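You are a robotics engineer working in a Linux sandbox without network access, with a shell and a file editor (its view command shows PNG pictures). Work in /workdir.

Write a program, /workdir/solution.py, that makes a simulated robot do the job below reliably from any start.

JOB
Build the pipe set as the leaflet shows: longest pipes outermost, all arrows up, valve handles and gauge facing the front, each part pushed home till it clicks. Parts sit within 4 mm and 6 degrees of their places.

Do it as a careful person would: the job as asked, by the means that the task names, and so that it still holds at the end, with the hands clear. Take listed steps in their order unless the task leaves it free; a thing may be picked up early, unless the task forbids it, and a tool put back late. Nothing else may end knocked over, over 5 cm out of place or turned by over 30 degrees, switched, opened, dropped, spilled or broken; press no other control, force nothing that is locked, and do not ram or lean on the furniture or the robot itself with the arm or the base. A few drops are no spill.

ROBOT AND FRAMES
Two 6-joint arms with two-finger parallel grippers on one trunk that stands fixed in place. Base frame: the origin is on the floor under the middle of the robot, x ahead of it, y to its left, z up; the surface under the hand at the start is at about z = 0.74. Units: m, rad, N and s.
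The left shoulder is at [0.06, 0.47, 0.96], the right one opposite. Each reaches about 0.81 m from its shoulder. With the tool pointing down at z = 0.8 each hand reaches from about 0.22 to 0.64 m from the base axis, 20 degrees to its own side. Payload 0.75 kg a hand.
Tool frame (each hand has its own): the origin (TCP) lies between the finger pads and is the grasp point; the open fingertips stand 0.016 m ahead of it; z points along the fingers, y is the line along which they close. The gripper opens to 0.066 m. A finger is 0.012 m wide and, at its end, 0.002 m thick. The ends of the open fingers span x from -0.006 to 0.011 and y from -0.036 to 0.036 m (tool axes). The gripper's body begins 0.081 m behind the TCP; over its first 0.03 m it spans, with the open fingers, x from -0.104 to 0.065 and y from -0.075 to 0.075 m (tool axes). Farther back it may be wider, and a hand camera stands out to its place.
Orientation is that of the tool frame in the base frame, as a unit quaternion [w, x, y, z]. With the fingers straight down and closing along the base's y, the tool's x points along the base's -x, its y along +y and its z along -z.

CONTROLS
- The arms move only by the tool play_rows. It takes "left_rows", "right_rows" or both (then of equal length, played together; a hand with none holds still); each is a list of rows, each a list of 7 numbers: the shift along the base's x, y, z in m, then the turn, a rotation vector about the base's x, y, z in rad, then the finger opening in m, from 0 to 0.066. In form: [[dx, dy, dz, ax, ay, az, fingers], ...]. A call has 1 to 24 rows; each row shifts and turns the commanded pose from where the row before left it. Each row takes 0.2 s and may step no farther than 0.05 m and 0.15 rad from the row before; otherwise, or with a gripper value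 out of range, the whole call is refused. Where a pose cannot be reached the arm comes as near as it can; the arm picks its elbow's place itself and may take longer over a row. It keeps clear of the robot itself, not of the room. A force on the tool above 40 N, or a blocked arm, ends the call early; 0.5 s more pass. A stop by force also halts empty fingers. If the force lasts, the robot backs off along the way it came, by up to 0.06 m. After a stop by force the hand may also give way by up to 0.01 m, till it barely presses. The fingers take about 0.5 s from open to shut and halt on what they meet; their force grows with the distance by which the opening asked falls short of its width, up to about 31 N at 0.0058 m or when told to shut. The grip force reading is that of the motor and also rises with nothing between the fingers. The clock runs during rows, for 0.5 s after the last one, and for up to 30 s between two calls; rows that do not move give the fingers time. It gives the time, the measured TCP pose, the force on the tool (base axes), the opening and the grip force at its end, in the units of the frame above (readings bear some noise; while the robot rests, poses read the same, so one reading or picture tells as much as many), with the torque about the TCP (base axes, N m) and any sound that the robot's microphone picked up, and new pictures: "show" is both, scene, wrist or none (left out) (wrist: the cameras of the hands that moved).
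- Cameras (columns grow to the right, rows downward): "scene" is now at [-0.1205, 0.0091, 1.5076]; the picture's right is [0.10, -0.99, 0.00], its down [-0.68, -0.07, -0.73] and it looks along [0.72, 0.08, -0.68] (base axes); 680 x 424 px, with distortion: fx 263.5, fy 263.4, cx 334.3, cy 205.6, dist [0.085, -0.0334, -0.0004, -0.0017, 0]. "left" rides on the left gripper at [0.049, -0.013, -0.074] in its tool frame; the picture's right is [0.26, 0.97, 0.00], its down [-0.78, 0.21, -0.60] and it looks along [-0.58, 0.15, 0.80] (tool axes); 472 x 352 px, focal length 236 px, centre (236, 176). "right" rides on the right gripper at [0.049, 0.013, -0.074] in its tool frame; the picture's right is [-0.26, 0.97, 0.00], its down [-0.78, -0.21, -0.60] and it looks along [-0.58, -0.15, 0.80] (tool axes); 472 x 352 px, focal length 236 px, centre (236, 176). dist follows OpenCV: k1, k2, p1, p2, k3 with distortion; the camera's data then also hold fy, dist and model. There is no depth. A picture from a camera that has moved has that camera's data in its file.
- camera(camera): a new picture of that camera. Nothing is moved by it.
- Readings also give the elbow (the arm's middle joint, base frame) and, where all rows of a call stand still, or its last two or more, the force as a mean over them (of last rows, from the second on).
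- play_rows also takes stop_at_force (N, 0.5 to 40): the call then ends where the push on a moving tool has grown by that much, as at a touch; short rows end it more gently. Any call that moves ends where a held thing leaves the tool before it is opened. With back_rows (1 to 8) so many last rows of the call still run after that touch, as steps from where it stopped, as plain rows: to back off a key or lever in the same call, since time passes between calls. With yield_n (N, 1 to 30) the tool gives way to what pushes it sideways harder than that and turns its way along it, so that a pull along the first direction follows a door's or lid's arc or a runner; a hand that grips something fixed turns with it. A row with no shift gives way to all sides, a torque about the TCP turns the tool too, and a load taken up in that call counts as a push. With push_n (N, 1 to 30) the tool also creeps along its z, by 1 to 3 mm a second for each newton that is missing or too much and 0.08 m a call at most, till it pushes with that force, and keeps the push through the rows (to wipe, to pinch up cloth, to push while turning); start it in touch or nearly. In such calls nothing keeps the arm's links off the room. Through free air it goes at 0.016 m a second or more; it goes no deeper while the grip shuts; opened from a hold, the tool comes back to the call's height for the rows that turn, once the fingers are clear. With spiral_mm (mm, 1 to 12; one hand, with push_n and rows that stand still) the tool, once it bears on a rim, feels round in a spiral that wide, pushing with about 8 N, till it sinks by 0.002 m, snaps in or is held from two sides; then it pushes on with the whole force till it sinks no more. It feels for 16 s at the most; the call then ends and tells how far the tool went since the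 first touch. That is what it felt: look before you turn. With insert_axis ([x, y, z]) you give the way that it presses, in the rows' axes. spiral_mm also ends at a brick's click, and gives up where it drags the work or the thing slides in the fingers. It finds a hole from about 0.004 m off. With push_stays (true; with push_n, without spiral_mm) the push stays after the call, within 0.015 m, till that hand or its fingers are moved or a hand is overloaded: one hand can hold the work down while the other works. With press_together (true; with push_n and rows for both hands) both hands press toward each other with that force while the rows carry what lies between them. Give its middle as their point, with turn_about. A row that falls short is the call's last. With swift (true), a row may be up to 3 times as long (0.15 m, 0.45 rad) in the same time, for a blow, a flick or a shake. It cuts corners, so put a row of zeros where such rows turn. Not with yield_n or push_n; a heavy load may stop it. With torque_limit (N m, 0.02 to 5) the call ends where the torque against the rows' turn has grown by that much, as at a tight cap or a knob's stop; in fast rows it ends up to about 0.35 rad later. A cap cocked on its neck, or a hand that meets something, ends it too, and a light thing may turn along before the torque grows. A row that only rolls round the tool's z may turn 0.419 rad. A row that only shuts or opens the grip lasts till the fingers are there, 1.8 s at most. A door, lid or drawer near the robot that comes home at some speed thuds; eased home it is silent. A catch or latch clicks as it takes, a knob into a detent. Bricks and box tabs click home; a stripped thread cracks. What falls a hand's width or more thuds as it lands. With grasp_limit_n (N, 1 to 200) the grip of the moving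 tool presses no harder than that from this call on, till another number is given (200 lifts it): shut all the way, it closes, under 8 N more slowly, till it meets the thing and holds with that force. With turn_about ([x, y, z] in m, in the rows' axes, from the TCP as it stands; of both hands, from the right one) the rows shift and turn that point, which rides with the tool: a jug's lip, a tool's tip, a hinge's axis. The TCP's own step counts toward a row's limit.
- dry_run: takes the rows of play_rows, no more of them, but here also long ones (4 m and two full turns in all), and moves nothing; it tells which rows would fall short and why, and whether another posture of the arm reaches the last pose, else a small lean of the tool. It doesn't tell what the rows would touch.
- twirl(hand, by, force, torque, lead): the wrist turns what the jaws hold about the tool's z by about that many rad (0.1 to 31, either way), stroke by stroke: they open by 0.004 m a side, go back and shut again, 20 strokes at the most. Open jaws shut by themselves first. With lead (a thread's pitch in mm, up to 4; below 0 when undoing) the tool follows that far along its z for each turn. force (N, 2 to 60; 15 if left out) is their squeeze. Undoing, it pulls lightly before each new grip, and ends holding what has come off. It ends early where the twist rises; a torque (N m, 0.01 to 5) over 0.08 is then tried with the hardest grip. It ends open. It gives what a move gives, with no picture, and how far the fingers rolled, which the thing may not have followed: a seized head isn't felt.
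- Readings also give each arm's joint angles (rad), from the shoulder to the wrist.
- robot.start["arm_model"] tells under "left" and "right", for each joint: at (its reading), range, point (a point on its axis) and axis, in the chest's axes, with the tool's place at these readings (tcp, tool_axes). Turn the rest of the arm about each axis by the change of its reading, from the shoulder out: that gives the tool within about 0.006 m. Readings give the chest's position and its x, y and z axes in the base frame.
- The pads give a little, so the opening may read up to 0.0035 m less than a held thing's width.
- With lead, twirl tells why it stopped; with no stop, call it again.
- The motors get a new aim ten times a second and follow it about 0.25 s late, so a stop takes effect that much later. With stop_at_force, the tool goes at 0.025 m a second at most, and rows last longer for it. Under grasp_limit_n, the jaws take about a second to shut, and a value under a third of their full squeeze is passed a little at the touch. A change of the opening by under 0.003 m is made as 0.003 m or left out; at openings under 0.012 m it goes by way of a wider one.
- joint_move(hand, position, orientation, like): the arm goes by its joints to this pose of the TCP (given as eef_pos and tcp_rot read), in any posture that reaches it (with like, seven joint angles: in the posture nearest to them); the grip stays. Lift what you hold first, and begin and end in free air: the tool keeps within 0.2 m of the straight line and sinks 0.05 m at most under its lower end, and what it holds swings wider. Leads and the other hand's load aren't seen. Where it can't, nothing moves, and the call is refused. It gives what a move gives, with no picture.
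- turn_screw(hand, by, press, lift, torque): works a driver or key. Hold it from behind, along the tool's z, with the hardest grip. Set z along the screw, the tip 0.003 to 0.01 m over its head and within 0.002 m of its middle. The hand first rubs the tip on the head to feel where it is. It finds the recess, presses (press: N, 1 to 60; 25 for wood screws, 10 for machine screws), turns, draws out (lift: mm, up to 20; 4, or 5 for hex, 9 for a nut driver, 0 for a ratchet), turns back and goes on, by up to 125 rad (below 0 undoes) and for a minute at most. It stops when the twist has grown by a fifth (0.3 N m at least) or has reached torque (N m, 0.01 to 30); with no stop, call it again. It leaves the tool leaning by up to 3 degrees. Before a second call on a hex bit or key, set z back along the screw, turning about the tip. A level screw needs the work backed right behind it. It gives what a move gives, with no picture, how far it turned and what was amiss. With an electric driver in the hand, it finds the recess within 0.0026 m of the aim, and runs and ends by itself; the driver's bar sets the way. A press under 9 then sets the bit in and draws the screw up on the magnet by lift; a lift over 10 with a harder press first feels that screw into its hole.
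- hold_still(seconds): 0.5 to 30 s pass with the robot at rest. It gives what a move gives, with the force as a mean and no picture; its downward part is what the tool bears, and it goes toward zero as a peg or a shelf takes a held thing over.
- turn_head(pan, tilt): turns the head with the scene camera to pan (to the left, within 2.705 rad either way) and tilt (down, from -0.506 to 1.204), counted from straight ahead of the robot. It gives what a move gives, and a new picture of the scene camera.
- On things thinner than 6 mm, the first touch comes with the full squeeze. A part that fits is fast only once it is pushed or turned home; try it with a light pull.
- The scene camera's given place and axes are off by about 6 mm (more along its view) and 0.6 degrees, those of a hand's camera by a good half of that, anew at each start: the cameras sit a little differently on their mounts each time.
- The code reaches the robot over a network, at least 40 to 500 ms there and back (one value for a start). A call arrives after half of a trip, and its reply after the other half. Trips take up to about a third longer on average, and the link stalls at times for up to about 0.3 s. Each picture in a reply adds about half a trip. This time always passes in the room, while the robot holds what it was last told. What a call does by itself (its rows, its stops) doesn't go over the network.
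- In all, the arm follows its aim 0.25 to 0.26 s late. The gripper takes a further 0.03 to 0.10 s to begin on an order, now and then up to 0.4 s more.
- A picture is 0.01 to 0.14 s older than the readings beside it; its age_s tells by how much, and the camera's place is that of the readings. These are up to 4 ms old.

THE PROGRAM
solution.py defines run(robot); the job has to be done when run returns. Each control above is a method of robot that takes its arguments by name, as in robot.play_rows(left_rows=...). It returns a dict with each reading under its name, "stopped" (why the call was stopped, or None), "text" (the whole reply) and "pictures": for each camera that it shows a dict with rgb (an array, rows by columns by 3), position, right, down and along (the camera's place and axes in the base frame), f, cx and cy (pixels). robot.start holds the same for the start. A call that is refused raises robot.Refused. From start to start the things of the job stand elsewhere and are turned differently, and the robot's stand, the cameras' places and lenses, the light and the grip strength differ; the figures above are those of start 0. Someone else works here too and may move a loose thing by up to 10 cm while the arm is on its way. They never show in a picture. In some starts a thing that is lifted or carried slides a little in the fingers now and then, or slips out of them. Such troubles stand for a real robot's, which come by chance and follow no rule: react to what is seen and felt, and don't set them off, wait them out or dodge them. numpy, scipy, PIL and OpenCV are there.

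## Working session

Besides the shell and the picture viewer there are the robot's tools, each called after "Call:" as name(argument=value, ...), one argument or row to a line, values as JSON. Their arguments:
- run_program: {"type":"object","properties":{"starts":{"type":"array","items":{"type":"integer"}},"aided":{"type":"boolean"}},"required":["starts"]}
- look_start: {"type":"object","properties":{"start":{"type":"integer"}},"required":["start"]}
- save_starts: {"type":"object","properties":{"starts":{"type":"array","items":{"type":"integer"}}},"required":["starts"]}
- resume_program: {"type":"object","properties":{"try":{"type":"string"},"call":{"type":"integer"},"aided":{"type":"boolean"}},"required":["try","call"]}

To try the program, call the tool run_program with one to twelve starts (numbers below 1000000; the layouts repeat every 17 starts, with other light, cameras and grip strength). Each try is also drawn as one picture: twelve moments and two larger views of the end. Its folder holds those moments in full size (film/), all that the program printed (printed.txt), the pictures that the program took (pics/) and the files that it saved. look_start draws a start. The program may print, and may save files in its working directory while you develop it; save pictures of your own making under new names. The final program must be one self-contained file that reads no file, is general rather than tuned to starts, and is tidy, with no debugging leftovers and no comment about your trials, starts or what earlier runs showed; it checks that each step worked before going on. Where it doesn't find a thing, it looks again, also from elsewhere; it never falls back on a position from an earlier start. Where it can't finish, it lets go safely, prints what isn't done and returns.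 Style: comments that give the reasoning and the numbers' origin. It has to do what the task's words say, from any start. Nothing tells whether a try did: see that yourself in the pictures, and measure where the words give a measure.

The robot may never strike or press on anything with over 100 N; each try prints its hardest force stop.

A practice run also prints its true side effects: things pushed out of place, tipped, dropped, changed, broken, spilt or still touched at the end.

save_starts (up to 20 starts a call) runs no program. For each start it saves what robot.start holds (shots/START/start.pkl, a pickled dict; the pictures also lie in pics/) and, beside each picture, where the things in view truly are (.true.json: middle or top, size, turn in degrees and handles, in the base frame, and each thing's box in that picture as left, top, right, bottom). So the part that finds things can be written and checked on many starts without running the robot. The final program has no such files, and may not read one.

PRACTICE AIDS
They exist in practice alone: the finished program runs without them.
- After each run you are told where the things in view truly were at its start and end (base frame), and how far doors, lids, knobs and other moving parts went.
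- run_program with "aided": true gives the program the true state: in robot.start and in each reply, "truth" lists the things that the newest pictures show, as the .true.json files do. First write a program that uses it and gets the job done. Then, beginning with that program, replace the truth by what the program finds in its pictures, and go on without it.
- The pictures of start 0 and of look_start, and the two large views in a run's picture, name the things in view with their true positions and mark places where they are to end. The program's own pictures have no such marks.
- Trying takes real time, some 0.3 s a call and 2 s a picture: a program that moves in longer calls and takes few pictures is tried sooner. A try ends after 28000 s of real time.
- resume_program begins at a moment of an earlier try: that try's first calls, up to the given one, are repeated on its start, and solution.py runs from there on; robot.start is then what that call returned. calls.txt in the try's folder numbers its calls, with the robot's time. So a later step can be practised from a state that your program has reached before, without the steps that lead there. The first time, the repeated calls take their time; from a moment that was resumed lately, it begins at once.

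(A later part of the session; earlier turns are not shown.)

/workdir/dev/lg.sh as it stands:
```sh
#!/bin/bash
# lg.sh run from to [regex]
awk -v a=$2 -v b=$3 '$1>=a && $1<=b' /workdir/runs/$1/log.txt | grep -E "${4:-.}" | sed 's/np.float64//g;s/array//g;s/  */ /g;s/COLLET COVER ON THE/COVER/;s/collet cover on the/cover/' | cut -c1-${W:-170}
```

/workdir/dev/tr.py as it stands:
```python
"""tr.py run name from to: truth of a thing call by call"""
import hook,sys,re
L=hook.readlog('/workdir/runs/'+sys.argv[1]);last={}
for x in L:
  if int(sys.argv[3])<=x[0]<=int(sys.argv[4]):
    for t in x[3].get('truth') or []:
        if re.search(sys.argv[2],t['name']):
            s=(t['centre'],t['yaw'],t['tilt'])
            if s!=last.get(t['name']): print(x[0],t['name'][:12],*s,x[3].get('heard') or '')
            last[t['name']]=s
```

```bash
cd /workdir/dev; ./lg.sh 023_start62 440 500 | grep -v support | cut -c1-190; python3 tr.py 023_start62 'gauge' 455 500
```

```text
 440 1203s measure (([-1. , -0.3, 0.1, 0. , -0.3, -0. ]), 0.67) (([-0.2, -0.1, 0. , 0.1, -0.3, -0. ]), 0.47) (([-0.3, 0.8, 0.9, -0.1, 0.2, 0.4]), 0.7)
 440 1203s check [-0.8 -0.3 0.1 0. -0.3 -0. ]
 447 1226s way round gauge [5. 1.] 
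 447 1226s inspect 2 [ 2.2 -0.9 -1.2] [ 2.2 5.7 -3.1]
 447 1226s GAUGE pick right 10.57 pitch 16 at [ 1.7 6.5 39.8] q [ 0.3 0.4 2.2 -0.5 0.7 2.4]
 449 1236s refit [-2. 0.4 -0.8] [-1.2 -0.6 2.9] [65. 43. 58. 57. 60. 52. 60. 26. 16. 36. 64. 36. 54. 40. 23.] [127. 175.]
 452 1243s at [ 0.4 -0.2 0.4 0.2 -0.2 -0.1] [-5.7 -0.6 3. ]
 453 1244s width 20.9 22.0 32.6
 455 1248s refit [-0.2 -0.1 -0.9] [-8.3 0.8 2.4] [71. 44. 48. 13. 44. 70. 33. 3. 5. 17. 50. 6. 13. 7. -2.] [127. 160.]
 455 1248s GAUGE take_over left 7.56 pitch 24 at [-6.8 -1. 85.8] q [-1.1 0.4 1.5 -0.4 0.9 1.6]
 458 1260s refit [ 0.2 -0. 0.2] [-0.2 0.2 0.2] [ 49. 33. 36. 28. 14. 23. 37. -18. -15. -14. 18. 8. -0. 1. -14.] [104. 157.]
 460 1267s refit [0.7 1.8 2.2] [0.2 1.3 0.2] [ 44. 35. 28. 38. 4. 29. 39. -37. -29. -20. -15. -4. -12. -32. -25.] [ 90. 131.]
 462 1272s at [ 1. 0.6 -0.2 0.1 -0.1 -0.5] [0.3 0.4 3.4]
 463 1273s width 23.0 25.0 33.3
 467 1279s refit [ 2.9 -0.4 -6.2] [ 0.5 11.4 -0.1] [ 47. 36. 39. 50. -21. 28. 24. -25. -29. -24. 13. -22. -8. -8. -24.] [126. 205.]
 467 1279s GAUGE take_over right 5.54 pitch 63 at [ 0. 0. 20.] q [ 1. 0.7 1.5 1.6 0.9 -1.3]
 471 1293s refit [ 0.1 0.2 -0.7] [-0. 1.9 0.9] [ 65. -14. 53. 54. -30. 58. 47. -31. -35. -21. -14. 8. 0. -11. -37.] [137. 204.]
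 473 1300s refit [ 0.1 -7.8 -2.4] [-9.1 -1. 5.3] [ 31. 10. 15. -5. -15. 46. 7. -38. -46. -39. 9. -23. -27. -35. -20.] [150. 287.]
 476 1306s at [-0.6 -0.6 -0.7 0. -0.1 0.1] [ 0.3 -0.3 -4.1]
 477 1308s width 28.1 29.4 32.8
 481 1314s refit [0.6 0.6 1. ] [-0.8 2.3 -1.1] [ 54. -1. 55. 52. -35. -2. 31. -5. -3. -6. -7. 43. -13. -17. 2.] [153. 268.]
 481 1314s GAUGE seat right 0.38 pitch 62 at [-0.6 0.3 21. ] q [ 0.4 0.7 1.5 1.3 1. -2. ]
 484 1327s watch 0.93
 486 1333s refit [ 0. -1.2 0.1] [ 5.2 -0.6 4.5] [ 54. -11. 36. 24. 48. 35. 34. -7. -24. -18. 31. 39. -22. -29. -7.] [154. 285.]
 486 1333s measure (([-0. , 0.1, 0.1, -0.5, 0.6, -0.5]), 0.58) (([ 0.1, 0.2, -0.1, 0.1, 0.2, 0. ]), 0.73) (([0.2, 0.3, 0.2, 0.1, 0. , 0. ]), 0.65)
 486 1333s refit [-0. 0.1 -0. ] [-0.3 0.1 -0.3] [101. -11. 92. 84. 87. 97. 86. 21. 17. 28. 60. 98. 12. 5. 19.] [244. 409.]
 486 1333s way round gauge [18.4 2.1] 
 486 1333s miss [ 0. -0.4 40.3 -1.6 -0.5 -5.6]
 488 1338s measure (([ 0.1, 0.2, -0.1, -0.3, 0.4, -0.2]), 0.54) (([ 0.2, 0.2, 0.2, 0.3, 0.2, -0. ]), 0.76) (([-0.1, 0.5, 0.1, 0. , 0.1, -0.1]), 0.67)
 488 1338s miss [-0.1 -0.6 29.8 -0.3 -0.8 0.5]
 489 1341s down 18 [ 0.4 -0.4 17.6 -0.2 -0.1 0.3] [-0.5 -0.9 3. ]
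 490 1343s down 5 [ 0.8 0.2 3.8 -0.1 -0.1 -0.1] [-2.6 -1.2 2.4]
 491 1345s down 0 [ 0.1 -0.1 1.3 -0.2 0.1 -0.1] [-2.6 -1.8 3.3]
 492 1346s push 13 [ 0.5 0.3 -1.8 -0.1 0.2 0.3] [-6. -2.8 17.1]
 493 1348s push 17 [ 0.1 0.1 -2.5 -0.7 -0.3 0.6] [ 4.9 2.8 13.5]
 494 1350s push 19 [-0.1 -0.3 -2.7 -0.9 -0.4 0.4] [ 7.8 4.4 16.1]
 495 1351s push 21 [-0.5 -0.9 -3.6 -1.1 -0.5 0.4] [ 6.3 5. 16.6]
 496 1353s push 23 [-0.6 -1.5 -6.2 -1.3 -0.8 0.4] [ 9.2 6.9 18.7]
 500 1359s measure (([ 0.2, -0.3, -0.1, 0.3, -0. , 2.7]), 0.57) (([-0.4, 0.1, 0.8, 0.3, -0.2, 0. ]), 0.76) (([-0.4, -1.1, 0.6, -0.2, 0.2, -0.1]), 0.63)
 500 1359s check [ 0.2 0. -0.1 0.3 -0. 2.7]
 500 1359s TROUBLE the gauge did not click
455 push-on gaug [0.381, -0.431, 0.8] 170.0 90 
456 push-on gaug [0.34, -0.228, 0.853] -146.0 54 
457 push-on gaug [0.261, -0.022, 0.934] -119.0 53 
458 push-on gaug [0.262, -0.022, 0.935] -119.0 53 
459 push-on gaug [0.262, -0.021, 0.935] -119.0 53 
463 push-on gaug [0.261, -0.021, 0.935] -119.0 53 
465 push-on gaug [0.261, -0.021, 0.933] -119.0 53 
466 push-on gaug [0.261, -0.02, 0.932] -119.0 53 
467 push-on gaug [0.26, -0.02, 0.932] -119.0 53 
468 push-on gaug [0.26, -0.02, 0.931] -119.0 53 
469 push-on gaug [0.144, -0.085, 1.035] -124.0 10 
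470 push-on gaug [0.267, 0.104, 0.911] -79.0 46 
477 push-on gaug [0.267, 0.105, 0.912] -79.0 46 
481 push-on gaug [0.267, 0.105, 0.913] -79.0 46 
482 push-on gaug [0.266, 0.105, 0.913] -79.0 46 
483 push-on gaug [0.266, 0.105, 0.914] -79.0 46 
484 push-on gaug [0.508, -0.106, 0.97] -87.0 2 
485 push-on gaug [0.509, -0.106, 0.97] -87.0 2 
487 push-on gaug [0.507, -0.105, 0.96] -81.0 0 
489 push-on gaug [0.507, -0.106, 0.948] -81.0 0 
490 push-on gaug [0.508, -0.107, 0.934] -82.0 1 
491 push-on gaug [0.508, -0.106, 0.931] -82.0 1 
492 push-on gaug [0.508, -0.106, 0.931] -80.0 0 
493 push-on gaug [0.507, -0.106, 0.931] -80.0 0 
494 push-on gaug [0.507, -0.107, 0.931] -79.0 0 
496 push-on gaug [0.507, -0.107, 0.931] -78.0 1 
497 push-on gaug [0.507, -0.107, 0.932] -78.0 1 
498 push-on gaug [0.508, -0.106, 0.931] -77.0 0 
```

```bash
cd /workdir; ls; ls dev dev/s runs 2>/dev/null | head -150; wc -l dev/s/*.py
```

```text
dev
pics
runs
shots
solution.py
start0
v
dev:
__pycache__
an1.py
an2.py
an3.py
an4.py
boxpose.py
build.py
cache
cal_0.npy
cal_7.npy
cal_8.npy
calib.py
calk_0.npy
calk_7.npy
calk_8.npy
chk.py
ctl.py
design.py
ds.py
ed.py
endchk.py
final_022.py
g1.py
g2.py
hook.py
kinfit.py
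lay.py
lg.sh
lib.py
o2.py
o3.py
o4.py
ortho.py
pv.py
rec.py
rp.py
s
s_018
s_019b
s_019c
s_020
s_022
sfm.py
sfm0.pkl
sfm2.out
sfm2.py
sheet.py
sol.py
st2.py
st3.py
stiff.py
t1.py
t10.py
t11.py
t12.py
t13.py
t14.py
t15.py
t16.py
t17.py
t2.py
t20.py
t21.py
t22.py
t23.py
t24.py
t25.py
t26.py
t27.py
t28.py
t29.py
t3.py
t30.py
t31.py
t32.py
t33.py
t34.py
t35.py
t36.py
t37.py
t38.py
t39.py
t4.py
t40.py
t5.py
t6.py
t7.py
t8.py
t9.py
tr.py
vis.py

dev/s:
p1_maths.py
p2_shapes.py
p3_arms.py
p4_views.py
p5_fit.py
p6_find.py
p7_space.py
p8_world.py
p9_grips.py
pa_work.py
pb_job.py

runs:
002_start1
003_start0
004_start0
005_start0
005_start2
006_start0
006_start7
006_start8
007_start0
008_start0
009_start0
013_start0
013_start1
014_start2
014_start3
014_start4
014_start5
014_start6
014_start7
014_start8
014_start9
015_start10
015_start11
015_start12
015_start13
015_start14
015_start15
015_start16
019_start19
019_start20
019_start23
019_start24
019_start25
019_start26
019_start27
019_start28
019_start29
019_start32
020_start30
020_start31
020_start33
020_start34
020_start35
   167 dev/s/p1_maths.py
   291 dev/s/p2_shapes.py
   232 dev/s/p3_arms.py
   180 dev/s/p4_views.py
   174 dev/s/p5_fit.py
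   235 dev/s/p6_find.py
   152 dev/s/p7_space.py
   173 dev/s/p8_world.py
   251 dev/s/p9_grips.py
   518 dev/s/pa_work.py
    85 dev/s/pb_job.py
  2458 total
```

```bash
cd /workdir/dev; cat s/p9_grips.py
```

```text
# ----------------------------------------------------------------------------------------------
# Planning how to hold a part. Where no grip serves both to pick it up and to put it in, it is
# passed to the other hand or set down on the table on the way.
# ----------------------------------------------------------------------------------------------

PAD_X = 3 * MM      # the middle of the pads lies this far from the TCP, towards the camera
STAND_OFF = 0.045   # the fingers come and go in a straight line over this distance
LIFT = 0.035        # clears the pipe stand's holes, which are 21 mm deep
HOVER = 0.015       # the first gap between a part and what it goes in
LEAST_ROOM = 2.5 * MM
SET_DOWN_COST, PASSING_COST = 4, 3.5  # a poor grip costs about 1, a tight fit for the hand about as much
TURNS = np.arange(24) * 15 * DEG


@dataclass
class Grips:
    """Tool poses in a part's frame. Those in one row are the same but for the part's symmetry."""
    T: np.ndarray
    width: np.ndarray
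    opening: np.ndarray
    cost: np.ndarray


@dataclass(eq=False)
class Part(Thing):
    sites: list = ()            # to grip: (middle, lines along which the fingers may close, width, cost), in mm
    base: Thing = None          # what it goes in or on
    seat: np.ndarray = None     # its pose there, in that thing's frame
    travel: float = DEPTH * MM  # from the first touch to home
    crown: np.ndarray = None    # where on its top the fingertips can press it home
    wings: list = ()            # the sides to which its handle or dial stands out
    off: np.ndarray = None      # how far from home it was seen after it had clicked and been let go

    def roll_sight(self, d):
        """How well its turn about its own z shows, from 0 to 1, to a camera in the direction d (its own axes)."""
        sights = [(1 - (d @ np.cross(Z, wing)) ** 2) * (d @ wing > -0.5) for wing in self.wings]
        return np.max(sights, 0) if sights else 1

    def variants(self, T):
        """Tool poses in the part's frame that come to the same as T."""
        return T[..., None, :, :] if self.front else pose(R=spin(2, TURNS)) @ T[..., None, :, :]

    @cached_property
    def grips(self):
        return self.find_grips(TURNS, (4, 11))

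    @cached_property
    def fine_grips(self):
        return self.find_grips(spread(2 * np.pi, 6 * DEG), (5, 10, 13))

    def find_grips(self, pitches, depths):
        """All grips in which only the pads touch it, each with the least opening that gets the fingers on and off.

        A depth tells how far ahead of the TCP the site lies; the nearer to the fingertips, the less sure the hold.
        """
        T, rows = [], []
        for (middle, lines, width, cost), depth in itertools.product(self.sites, depths):
            R = np.vstack([along(line) @ spin(0, np.pi / 2) @ spin(1, pitches) for line in lines])
            T.append(pose(np.array(middle) * MM, R) @ pose((-PAD_X, 0, -depth * MM)))
            rows += [(width * MM, cost + ((depth - 4) / 9) ** 2)] * len(R)
        T, (width, cost), tree = np.vstack(T), np.transpose(rows), tree_of(self.shape.points)
        if not self.front:
            T = pose(R=spin(2, RNG.uniform(0, TURNS[1], len(T)))) @ T  # so that their variants fill each other's gaps
        # The fingers must be clear all the way as they shut, of a valve's handle for one.
        unsolved = np.all([room_among(tree, hand_balls(T, width + 2 * gap), 5 * MM) > min(gap, 3 * MM) - 0.7 * MM
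                           for gap in np.array([0, 2, 4, 6.5, 9]) * MM], 0)
        opening = np.zeros(len(T))
        for wider in np.array([13, 21, 30]) * MM:
            tried, room = np.minimum(width + wider, WIDE), np.where(unsolved, 5 * MM, -1)
            for back in np.linspace(0, STAND_OFF, 4):
                room = room_among(tree, hand_balls(T @ pose(-back * Z), tried), room)
            opening[room > 4 * MM], unsolved = tried[room > 4 * MM], unsolved & (room <= 4 * MM)
        return Grips(*(x[opening > 0] for x in (self.variants(T), width, opening, cost)))


def awkwardness(q, T):
    """The cost of working in a posture: near a joint's limit, or with the camera not looking from below."""
    return np.where(leeway(q) > 0.08, 2 * np.exp(-leeway(q).clip(0) / 0.14) + 0.6 * abs(T[..., 2, 0] + 0.7), np.inf)


def tightness(space, T, width, opening, rise):
    """The cost of coming to each tool pose with open fingers and of rising from it with the part, or the reverse."""
    cost, q = np.zeros(len(T)), joints_for(space.arm.side, T)
    room = np.full(len(T), 12 * MM)
    stages = [(T @ pose(-back * Z), opening, 0) for back in np.linspace(0, STAND_OFF, 4)]
    # Shut on the part, the fingers are bound to be near what it sits in.
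    stages += [(pose(up[:, None] * Z) @ T, width, 2 * MM) for up in np.linspace(0, rise, 4)]
    for stage, fingers, allowed in stages:
        Q = joints_for(space.arm.side, stage)
        cost[(leeway(Q) < 0.03) | (abs(Q - q).max(1) > 0.9)] = np.inf
        left = (room > LEAST_ROOM) & (cost == 0)
        if left.any():
            room[left] = np.minimum(room[left], space.room(Q[left], fingers[left]) + allowed)
    return np.where(room > LEAST_ROOM, cost + 2.5 * np.exp(-room.clip(0) / (4 * MM)), np.inf)


def meeting(spaces, giver, grip, width, opening, offers):
    """A place in the air where one hand, with that grip, can pass a part to the other.

    The offers are grips (with their costs) from which the taker can put it in. Gives the cost,
    the part's pose, and the taker's grip, width and opening.
    """
    arms = [spaces[giver].arm, spaces[1 - giver].arm]
    backs = pose(-np.linspace(0, STAND_OFF, 4)[:, None] * Z)
    swept = tree_of(np.vstack([apply(grip, hand_skin(width)), *apply(grip @ backs, hand_skin(opening))]))
    G, (wide, shut, cost) = offers.T.reshape(-1, 4, 4), np.repeat([offers.opening, offers.width, offers.cost], offers.T.shape[1], 1)
    room = room_among(swept, hand_balls(G, shut), 15 * MM)
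    for back in backs:
        room = room_among(swept, hand_balls(G @ back, wide), room)
    cost = np.where(room > 6 * MM, cost + 2 * np.exp(-room.clip(0) / (6 * MM)), np.inf)
    for k in np.argsort(cost + RNG.uniform(0, 0.3, len(cost)))[:min(4, np.isfinite(cost).sum())]:
        n, side = 1500, np.sign(SHOULDER[arms[0].side][1])
        R = tool_axes(-side * RNG.uniform(0, 2, n), RNG.uniform(0, 1.9, n)) @ spin(2, RNG.uniform(-np.pi, np.pi, n))
        places = pose(RNG.uniform((0.26, -0.15, 0.9), (0.5, 0.15, 1.12), (n, 3)), R) @ inv(grip)
        Q = np.array([joints_for(arm.side, places[:, None] @ g @ backs[[0, -1]]) for arm, g in zip(arms, (grip, G[k]))])
        ease = np.where(abs(Q[:, :, 0] - Q[:, :, 1]).max((0, 2)) < 0.6, leeway(Q).min((0, 2)), 0)
        for i in np.argsort(-np.minimum(ease, 0.45) + 0.2 * places[:, 2, 3])[:12]:
            links = [tree_of(arm_skin(arm.side, q[i, 0], WIDE)[-2 * len(LINK_SKIN):]) for arm, q in zip(arms, Q)]
            if ease[i] > 0.12 and all(
                    min(space.room(q[i], WIDE, enough=0.04).min(), tree.query(arm_skin(space.arm.side, q[i, 0], WIDE)[::9])[0].min())
                    > 0.03 for space, q, tree in zip((spaces[giver], spaces[1 - giver]), Q, links[::-1])):
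                return cost[k] + PASSING_COST, places[i], G[k], shut[k], wide[k]
    return (np.inf,)


def cheapest(legs, resting, holding):
    """The least costs of having the part at each rest and in each grip, by putting it down and taking it up."""
    for _ in range(3):
        holding = np.minimum(holding, (resting[:, None, None] + legs).min(0))
        resting = np.r_[resting[:2], np.minimum(resting, (holding + legs).min((1, 2)) + SET_DOWN_COST)[2:]]
    return resting, holding


@dataclass
class Move:
    """What to do next: the arm is to pick, seat, set down or take over the part, which is then at that pose."""
    kind: str
    arm: Arm
    place: np.ndarray
    grip: np.ndarray
    width: float
    opening: float
    cost: float
    rise: float = 0


class Planner:
    """Finds the cheapest way of a part to its seat.

    The rests are its pose now, its seat, and places on the table; the rises tell how high it is
    lifted from each. cost[rest, arm, grip, variant] starts as a hopeful guess, and the room round
    the hand is checked only where that promises most. Daring adds chance, so that a way that
    has failed is not taken for ever.
    """

    def __init__(self, spaces, part, rests, rises, daring=0):
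        self.spaces, self.arms, self.rests, self.rises = spaces, [space.arm for space in spaces], rests, rises
        self.grips = part.fine_grips if spaces[0].brush else part.grips
        self.holder = part.parent if part.parent in self.arms else None
        if self.holder:
            as_held = (part.variants(inv(part.local)), self.holder.width + 2 * MM, self.holder.release, 0)
            self.grips = Grips(*(np.concatenate([old, [new]]) for old, new in zip(vars(self.grips).values(), as_held)))
        self.cost = np.full((len(rests), 2, *self.grips.T.shape[:2]), np.inf)
        for rest, cost in zip(rests, self.cost):
            T = rest @ self.grips.T
            above = apply(T, HAND_CORNERS)[..., 2].min(-1) > TABLE_Z - 0.01
            for a, arm in enumerate(self.arms):
                cost[a][above] = awkwardness(joints_for(arm.side, T[above]), T[above])
        self.cost += (self.grips.cost + daring * RNG.exponential(size=(2, len(self.grips.T))))[..., None] / 2
        # At the seat, the hand's own camera should see the part's turn, and what it goes in: below one side of its foot.
        foot = part.shape.points[part.shape.points[:, 2] < MM]
        mouths = foot[[foot[:, 0].argmin(), foot[:, 0].argmax()]] - 0.025 * Z
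        for a, arm in enumerate(self.arms):
            cameras, blind = (self.grips.T @ arm.camera()).reshape(-1, 4, 4), True
            for mouth in mouths:
                hidden = cast(mouth, unit(cameras[:, :3, 3] - mouth), [(part.shape.solids, np.eye(4))])[2] >= 0
                spot = apply(inv(cameras), mouth)
                blind &= hidden | (abs(spot[:, :2]) > (0.9, 0.68) * spot[:, 2:]).any(1)
            lacks = 1.5 * blind + 0.8 * (1 - part.roll_sight(unit(cameras[:, :3, 3] - part.middle)))
            self.cost[1, a] += lacks.reshape(self.grips.T.shape[:2])
        self.checked = np.isinf(self.cost)

    def check(self, promise):
        """Add the tightness to the entries with the best promise among those not yet checked."""
        promise = np.where(self.checked, np.inf, promise).ravel()
        some = np.argpartition(promise, 200)[:200]
        r, a, k, s = np.unravel_index(some[np.isfinite(promise[some])], self.cost.shape)
        for n in set(a):
            i = r[a == n], n, k[a == n], s[a == n]
            self.cost[i] += tightness(self.spaces[n], self.rests[i[0]] @ self.grips.T[i[2:]],
                                      self.grips.width[i[2]], self.grips.opening[i[2]], self.rises[i[0]])
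            self.checked[i] = True

    def picking_cost(self):
        """The cost of the best grip where the part is now."""
        only = np.where(np.arange(len(self.rests)) == 0, 0, np.inf)[:, None, None, None]
        while not self.checked[0].flat[self.cost[0].argmin()]:
            self.check(self.cost + only)
        return self.cost[0].min()

    def offers(self, a):
        """The best grips with which that arm can seat the part."""
        only = np.full(self.cost.shape[:2] + (1, 1), np.inf)
        only[1, a] = 0
        for _ in range(3):
            self.check(self.cost + only)
        cost = np.where(self.checked[1, a], self.cost[1, a], np.inf).min(1) + self.grips.cost / 2
        k = np.argsort(cost)[:600 // self.grips.T.shape[1]]
        return Grips(self.grips.T[k], self.grips.width[k], self.grips.opening[k], cost[k])

    def best_move(self, aside=False):
        """The first move of the cheapest way to the seat, or aside to any of the other rests."""
        grips, nowhere = self.grips, np.full(len(self.rests), np.inf)
        start, goal, holding = nowhere.copy(), nowhere.copy(), np.full(self.cost.shape[1:3], np.inf)
        goal[np.s_[2:] if aside else 1] = 0
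        if self.holder:
            holding[self.arms.index(self.holder), -1] = 0
        else:
            start[0] = 0
        # What it takes to finish from each grip by way of the other hand; a guess till a meeting is planned.
        offers, meetings, passing = [] if aside else [self.offers(1), self.offers(0)], {}, np.full_like(holding, np.inf)
        for a, offer in enumerate(offers):
            passing[a] = PASSING_COST + offer.cost.min() + 1.5
        for _ in range(200):
            guess = self.cost + 0.5 * ~self.checked
            to_rest, to_grip = cheapest(guess.min(-1), start, holding)
            from_rest, from_grip = cheapest(guess.min(-1), goal, passing)
            taking = guess + (to_rest[:, None, None] + from_grip)[..., None]
            putting = guess + (to_grip + from_rest[:, None, None])[..., None]
            total, through = (to_grip + from_grip).min(), np.minimum(taking, putting)
            a, k = np.unravel_index((to_grip + passing).argmin(), passing.shape)
            if np.isinf(total):
                break
            if (through[~self.checked] < total + 1e-6).any():
                self.check(through)
            elif (to_grip + passing)[a, k] < total + 1e-6 and (a, k) not in meetings:
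                meetings[a, k] = meeting(self.spaces, a, grips.T[k, 0], grips.width[k], grips.opening[k], offers[a])
                passing[a, k] = meetings[a, k][0]
            else:
                break
        if self.holder:
            a, k = self.arms.index(self.holder), len(grips.T) - 1
            ways = np.where(self.checked[:, a, k], putting[:, a, k], np.inf)
            if meetings.get((a, k), [np.inf])[0] < ways.min():
                return Move("take_over", self.arms[1 - a], *meetings[a, k][1:], meetings[a, k][0])
            r, s = np.unravel_index(ways.argmin(), ways.shape)
        else:
            r, ways = 0, np.where(self.checked[0], taking[0], np.inf)
            a, k, s = np.unravel_index(ways.argmin(), ways.shape)
        return Move(("pick", "seat", "set_down")[min(r, 2)], self.arms[a], self.rests[r],
                    grips.T[k, s], grips.width[k], grips.opening[k], ways.min(), self.rises[r])
```

```bash
cd /workdir/dev; sed -n 1,270p s/pa_work.py
```

```text
# ----------------------------------------------------------------------------------------------
# Picking up, setting down and pushing home.
# ----------------------------------------------------------------------------------------------

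BACK = pose(-STAND_OFF * Z)
IN_HAND = leave([2.5, 1, 2.5], [3, 5, 3])  # the pads centre a part, but it may slide and swing between them
BETWEEN_ARMS = leave(3, 1.5)               # how far the two arms differ on where a thing is
NEAR = 4 * MM                              # the last gap between a part and what it goes in
ROLLS = np.array([-60, -45, -30, -15, 15, 30, 45, 60]) * DEG  # a fit finds a handle from about 10 degrees off
# A fitting clicks at 15 to 24 N, and the joints' friction takes up some of each push. The pads slide
# from about 20 N on, by 2 mm for each newton too many, so the steps are small there.
PUSHES, HARDEST_PUSH = (13, 17, *range(19, 32, 2), *range(34, 54, 4)), 31
FINGERTIP = np.array([8, 0, 16]) * MM  # the lowest corner of leaning fingers
PRESSING_OPENING = 13 * MM             # too wide for the tips to wedge in a bore, narrow enough for the plug's head


def foot(part):
    return part.pose()[:3, 3]


def miss(part):
    """How far the part's foot is from home, and how it is turned, in the axes of its seat."""
    return twist_between(np.eye(4), inv(part.base.pose() @ part.seat) @ part.pose())


def tool_at(part, gap):
    """The pose of the holding hand that has the part so far above its home."""
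    return part.base.pose() @ pose(gap * Z) @ part.seat @ inv(part.local)


def confirm(thing, tallies):
    """Make sure that a fit has found enough of the edges of a thing and of what sits in it."""
    tally = sum(tally for t, tally in tallies.items() if thing in t.lineage())
    LOG('      support', thing.name, tally.round(), tally[0] / (tally[1] + 1))  #D
    if gone(tally):
        raise Trouble("the %s is not where it was" % thing.name)


class Hands(World):
    def refit(self, views, part, freedom):
        """Fit a part from where it is thought to be and from around there, and keep the best.

        Each start has a handicap, in edge points. That of a roll is high: where a handle or dial is
        hidden, the roll that is known from earlier pictures should stand.
        """
        tried, before = [], part.local
        offsets = 2.4 * np.diag(freedom)[freedom >= leave(2, 4)]
        starts = [(before, 0), *((moved(before, offset, np.zeros(3)), 4) for offset in (*offsets, *-offsets))]
        starts += [(before @ pose(R=spin(2, roll)), 20) for roll in ROLLS if part.wings]
        for start, handicap in starts:
            part.local = start
            tallies = fit(views, {part: freedom}, self.scene, 10, slack=dict.fromkeys(views, 0))
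            found, due = tallies[part]
            tried.append((found - 0.35 * due - handicap, part.local, tallies))
        _, part.local, tallies = max(tried, key=lambda t: t[0])
        LOG('    refit', (apply(part.local, part.middle) - apply(before, part.middle)) / MM, twist_between(before, part.local)[3:] / DEG, np.round([t[0] for t in tried]), tallies[part].round())  #D
        return tallies

    def inspect(self, part):
        """Look closely at a part that is not held: is it still there, and which way round is it?"""
        T = part.pose()
        # From the side, so that its outline tells most, and with the handle or dial in view.
        views = self.look_at(apply(T, part.shape.points[::len(part.shape.points) // 40]), 0.09 + part.shape.radius, 2,
                             lambda d: np.exp(-2 * (d @ T[:3, 2]) ** 2) * (1.3 - part.front * d @ T[:3, 1]) * (d[:, 2] > 0.25))
        if views:
            best_twin(views, part, self.scene, 8)
            confirm(part, fit(views, {part: self.freedom(part, 2, 3)}, self.scene, 4))
            if angle_between(T[:3, :3].ravel(), part.pose()[:3, :3].ravel()) > 0.3:
                part.clues = None
            turn_right_way(views, part, self.scene)
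            LOG('    inspect', len(views), (part.centre() - apply(T, part.middle)) / MM, twist_between(T, part.pose())[3:] / DEG)  #D

    def grasp(self, part, move, freedom):
        """Shut the fingers on a part that rests. A last picture from the hand itself takes out the arm's own error."""
        arm = move.arm
        confirm(part, self.refit(self.pictures(arm), part, freedom))
        goal = part.pose() @ move.grip
        arm.way_out, arm.release = goal @ BACK, move.opening
        self.straight(arm, goal @ pose(-0.03 * Z))
        self.straight(arm, goal, speed=0.01)
        self.settle(arm, goal)
        LOG('      at', twist_between(arm.T, goal) / leave(1, 1), arm.force)  #D
        self.set_opening(arm, 0)
        LOG('      width', arm.width / MM, move.width / MM, arm.squeeze)  #D
        if abs(arm.width + 2 * MM - move.width) > 4 * MM:  # the pads give by about 2 mm
            raise Trouble("the fingers missed the " + part.name)
        arm.held, arm.fumbles, part.parent, part.local = part, 0, arm, inv(move.grip)

    def let_go(self, arm, parent, T):
        """Open the fingers and draw them back; the part is then in that thing, at that pose."""
        arm.held.attach(parent, T)
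        arm.held, arm.way_out = None, arm.T @ BACK
        self.relax(arm)
        self.set_opening(arm, arm.release)
        self.back_off(arm)

    def back_off(self, arm):
        goal, arm.way_out = arm.way_out, None
        self.straight(arm, goal, speed=0.015)

    def look_in_hand(self, arm):
        self.refit(self.pictures(arm), arm.held, IN_HAND)

    def pick(self, part, move):
        arm = move.arm
        self.go(arm, joints_for(arm.side, move.place @ move.grip @ BACK), move.opening)
        self.grasp(part, move, self.freedom(part, 2, 1))
        arm.way_out = pose(move.rise * Z) @ arm.T
        self.back_off(arm)
        self.look_in_hand(arm)

    def take_over(self, part, move):
        arm, giver = move.arm, self.other(move.arm)
        self.go(giver, joints_for(giver.side, move.place @ inv(part.local)))
        self.look_in_hand(giver)
        self.go(arm, joints_for(arm.side, part.pose() @ move.grip @ BACK), move.opening, park=False)
        local = part.local
        part.attach(self.table)  # for the taker it is a thing that rests in the air
        try:
            self.grasp(part, move, BETWEEN_ARMS)
        except Trouble:
            part.parent, part.local = giver, local
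            raise
        arm.way_out = None
        self.let_go(giver, arm, part.pose())
        self.look_in_hand(arm)

    def set_down(self, part, move):
        arm, part.local = move.arm, inv(move.grip)
        self.go(arm, joints_for(arm.side, pose(LIFT * Z) @ move.place @ move.grip))
        self.look_in_hand(arm)
        goal = move.place @ inv(part.local)
        arm.way_out = arm.T
        self.straight(arm, pose(0.01 * Z) @ goal)
        self.straight(arm, pose(-4 * MM * Z) @ goal, speed=0.004)  # the soft joints make a touch of that
        LOG('    set down', twist_between(arm.T, goal) / leave(1, 1), arm.force)  #D
        self.let_go(arm, self.table, move.place)

    def watch(self, arm, part):
        """Bring the other hand's camera to see the joint from another side. Gives the arms that look."""
        other, T = self.other(arm), part.pose()
        points = apply(T, np.vstack([part.shape.points[::len(part.shape.points) // 12],
                                     *(8 * MM * ring(1, 1) + z * Z for z in (0, -HOVER, -HOVER - 0.015))]))
        own = unit(apply(arm.T, arm.camera()[:3, 3]) - part.centre())
        # A hard push aims 3 cm beyond home, and the robot refuses an aim that is in the other arm.
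        descent = joints_for(arm.side, pose(-np.linspace(0, part.travel + HOVER + 0.03, 4)[:, None] * Z) @ arm.T)

        def liking(d):
            across = 1.05 - (unit(d * [1, 1, 0]) @ unit(own * [1, 1, 0])) ** 2
            roll = np.clip(part.roll_sight(own @ T[:3, :3]) + part.roll_sight(d @ T[:3, :3]), 0.03, 0.6)
            return across * roll * np.exp(-((d[:, 2] - 0.3) / 0.45) ** 2) * (1.6 - part.front * d @ T[:3, 1])

        q, seen = self.viewpoint(other, points, 0.13, liking, descent)
        LOG('    watch', seen)  #D
        if seen < 0.3:
            return [arm]
        self.go(other, q, park=False)
        return [arm, other]

    def measure(self, views, part, freedom, board_shift):
        """Fit the part and what it goes in. The first camera is taken as right, so its arm's error drops out."""
        board = part.base.lineage()[-2]
        free = {part: freedom, part.base: leave(0.4, 0.5), board: leave([1, 1, 0.7], [0.1, 0.1, 0.25]) * board_shift}
        before = {t: t.local for t in free}  #D
        tallies = fit(views, free, self.scene, 10, slack=dict(zip(views, (0, leave(2.5, 0.4)))))
        LOG('    measure', *[(np.r_[apply(t.local, t.middle) - apply(b, t.middle), twist_between(b, t.local)[3:]] / leave(1, 1), round(support(tallies[t]), 2)) for t, b in before.items()])  #D
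        confirm(board, tallies)
        return tallies

    def line_up(self, arms, part):
        """From hovering over the seat, come down to a small gap, in line with it."""
        views = self.pictures(*arms)
        self.refit(views[:1], part, IN_HAND)
        self.measure(views, part, IN_HAND, 3)
        confirm(part, self.refit(views, part, IN_HAND))
        turn_right_way(views, part, self.scene)
        LOG('    miss', miss(part) / leave(1, 1))  #D
        if norm(miss(part)[3:]) > 25 * DEG:
            raise Trouble("the %s is held another way than planned" % part.name)
        for _ in range(4):
            # Coming down to the gap leaves the joints' friction as it will be on the way in.
            self.straight(arms[0], tool_at(part, part.travel + 0.012), tool_at(part, part.travel + NEAR), speed=0.005)
            self.measure(self.pictures(*arms), part, IN_HAND, 1.5)
            LOG('    miss', miss(part) / leave(1, 1))  #D
            if norm(miss(part)[:2]) < 1.1 * MM and norm(miss(part)[3:]) < 1.5 * DEG:
                break

    def lower(self, arm, part):
        """Go down by stages. A socket's rim is met at once and a cover's lip 12 mm later, so check after each."""
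        def down_to(gap):
            self.play({arm: arm.rows_along(paced(arm.side, arm.line(tool_at(part, gap)), 0.005))})
            LOG('    down', round(gap / MM), miss(part) / leave(1, 1), arm.force)  #D
            return miss(part)[2]

        for aim, needed in part.travel - np.array([(9, 4), (22, 16)]) * MM:
            if down_to(aim) > needed:
                # Widening circles with a light touch let it slip in.
                circles = spin(2, np.arange(24) * 50 * DEG)[..., 0] * np.linspace(1, 4, 24)[:, None] - 4 * Z
                self.play({arm: arm.rows_along(joints_for(arm.side, pose(circles * MM) @ tool_at(part, miss(part)[2])))})
                LOG('    wiggled', miss(part) / leave(1, 1), arm.force)  #D
                if down_to(aim) > needed:
                    raise Trouble("the %s caught on the rim" % part.name)
        down_to(0)

    def push(self, arm, home, point):
        """Push down on a point, harder each time, till the click. Well beyond home it is the pads that slide.

        Tells whether something bore the push.
        """
        q, borne = joints_for(arm.side, home), 0
        for force in PUSHES:
            if self.clicked or norm(arm.force) > HARDEST_PUSH or arm.T[2, 3] < home[2, 3] - 5 * MM:
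                break
            self.play({arm: arm.rows_along([q] * 3, arm.give(-force * Z, point=point))})
            borne = max(borne, arm.force[2])
            LOG('    push', force, twist_between(home, arm.T) / leave(1, 1), arm.force)  #D
        return borne > PUSHES[0]

    def press(self, arm, part):
        """Push a part home with the fingertips on its top, which takes more than the pads' friction does."""
        crown, n = apply(part.pose(), part.crown), 1500
        R = tool_axes(RNG.uniform(-np.pi, np.pi, n), RNG.uniform(0, 1.2, n))
        T = pose(crown - R @ FINGERTIP, R)
        Q = joints_for(arm.side, T)
        costs = awkwardness(Q, T) + norm((Q - arm.q) * JOINT_LEVERS)
        some, fingers = np.argsort(costs)[:200], np.full(200, PRESSING_OPENING)
        costs = costs[some] + tightness(self.space(arm, [part], []), T[some], fingers, fingers, np.full(200, 2 * HOVER))
        if np.isfinite(costs.min()):
            touch = T[some[costs.argmin()]]
            LOG('    press', costs.min(), joints_for(arm.side, touch))  #D
            self.go(arm, joints_for(arm.side, pose(2 * HOVER * Z) @ touch))
            self.set_opening(arm, PRESSING_OPENING)
            arm.way_out = arm.T
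            self.straight(arm, pose(NEAR * Z) @ touch, speed=0.01)
            self.push(arm, touch, crown)
            self.back_off(arm)
            self.set_opening(arm, arm.release)

    def seat(self, part, move):
        arm, part.local = move.arm, inv(move.grip)
        self.go(arm, joints_for(arm.side, tool_at(part, part.travel + HOVER)))
        arms = self.watch(arm, part)
        arm.way_out = arm.T
        self.line_up(arms, part)
        self.clicked = False
        try:
            self.lower(arm, part)
            borne = self.push(arm, tool_at(part, 0), foot(part))
            if not borne or part.crown is None:
                raise Trouble("the %s did not click" % part.name)
        except Trouble:
            if not self.clicked:  # once it has clicked it is fast, and pulling at it would lift the board
                raise
        try:
            self.let_go(arm, part.base, part.base.pose() @ part.seat)
            self.measure(self.pictures(*arms), part, leave([1, 1, 3], [2, 2, 4]), 3)
            part.off = miss(part)
            LOG('    check', miss(part) / leave(1, 1))  #D
            # A part that has clicked cannot be turned, so one that has turned too far is taken up anew.
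            if not self.clicked and part.front * abs(part.off[5]) < 2.5 * DEG:
                self.press(arm, part)
        finally:
            if not self.clicked:
                part.attach(self.table)
        if not self.clicked:
            raise Trouble("the %s did not click" % part.name)

    def recover(self):
        """Find out what the hands still hold, and get them out of tight spots."""
        for arm in self.arms:
```

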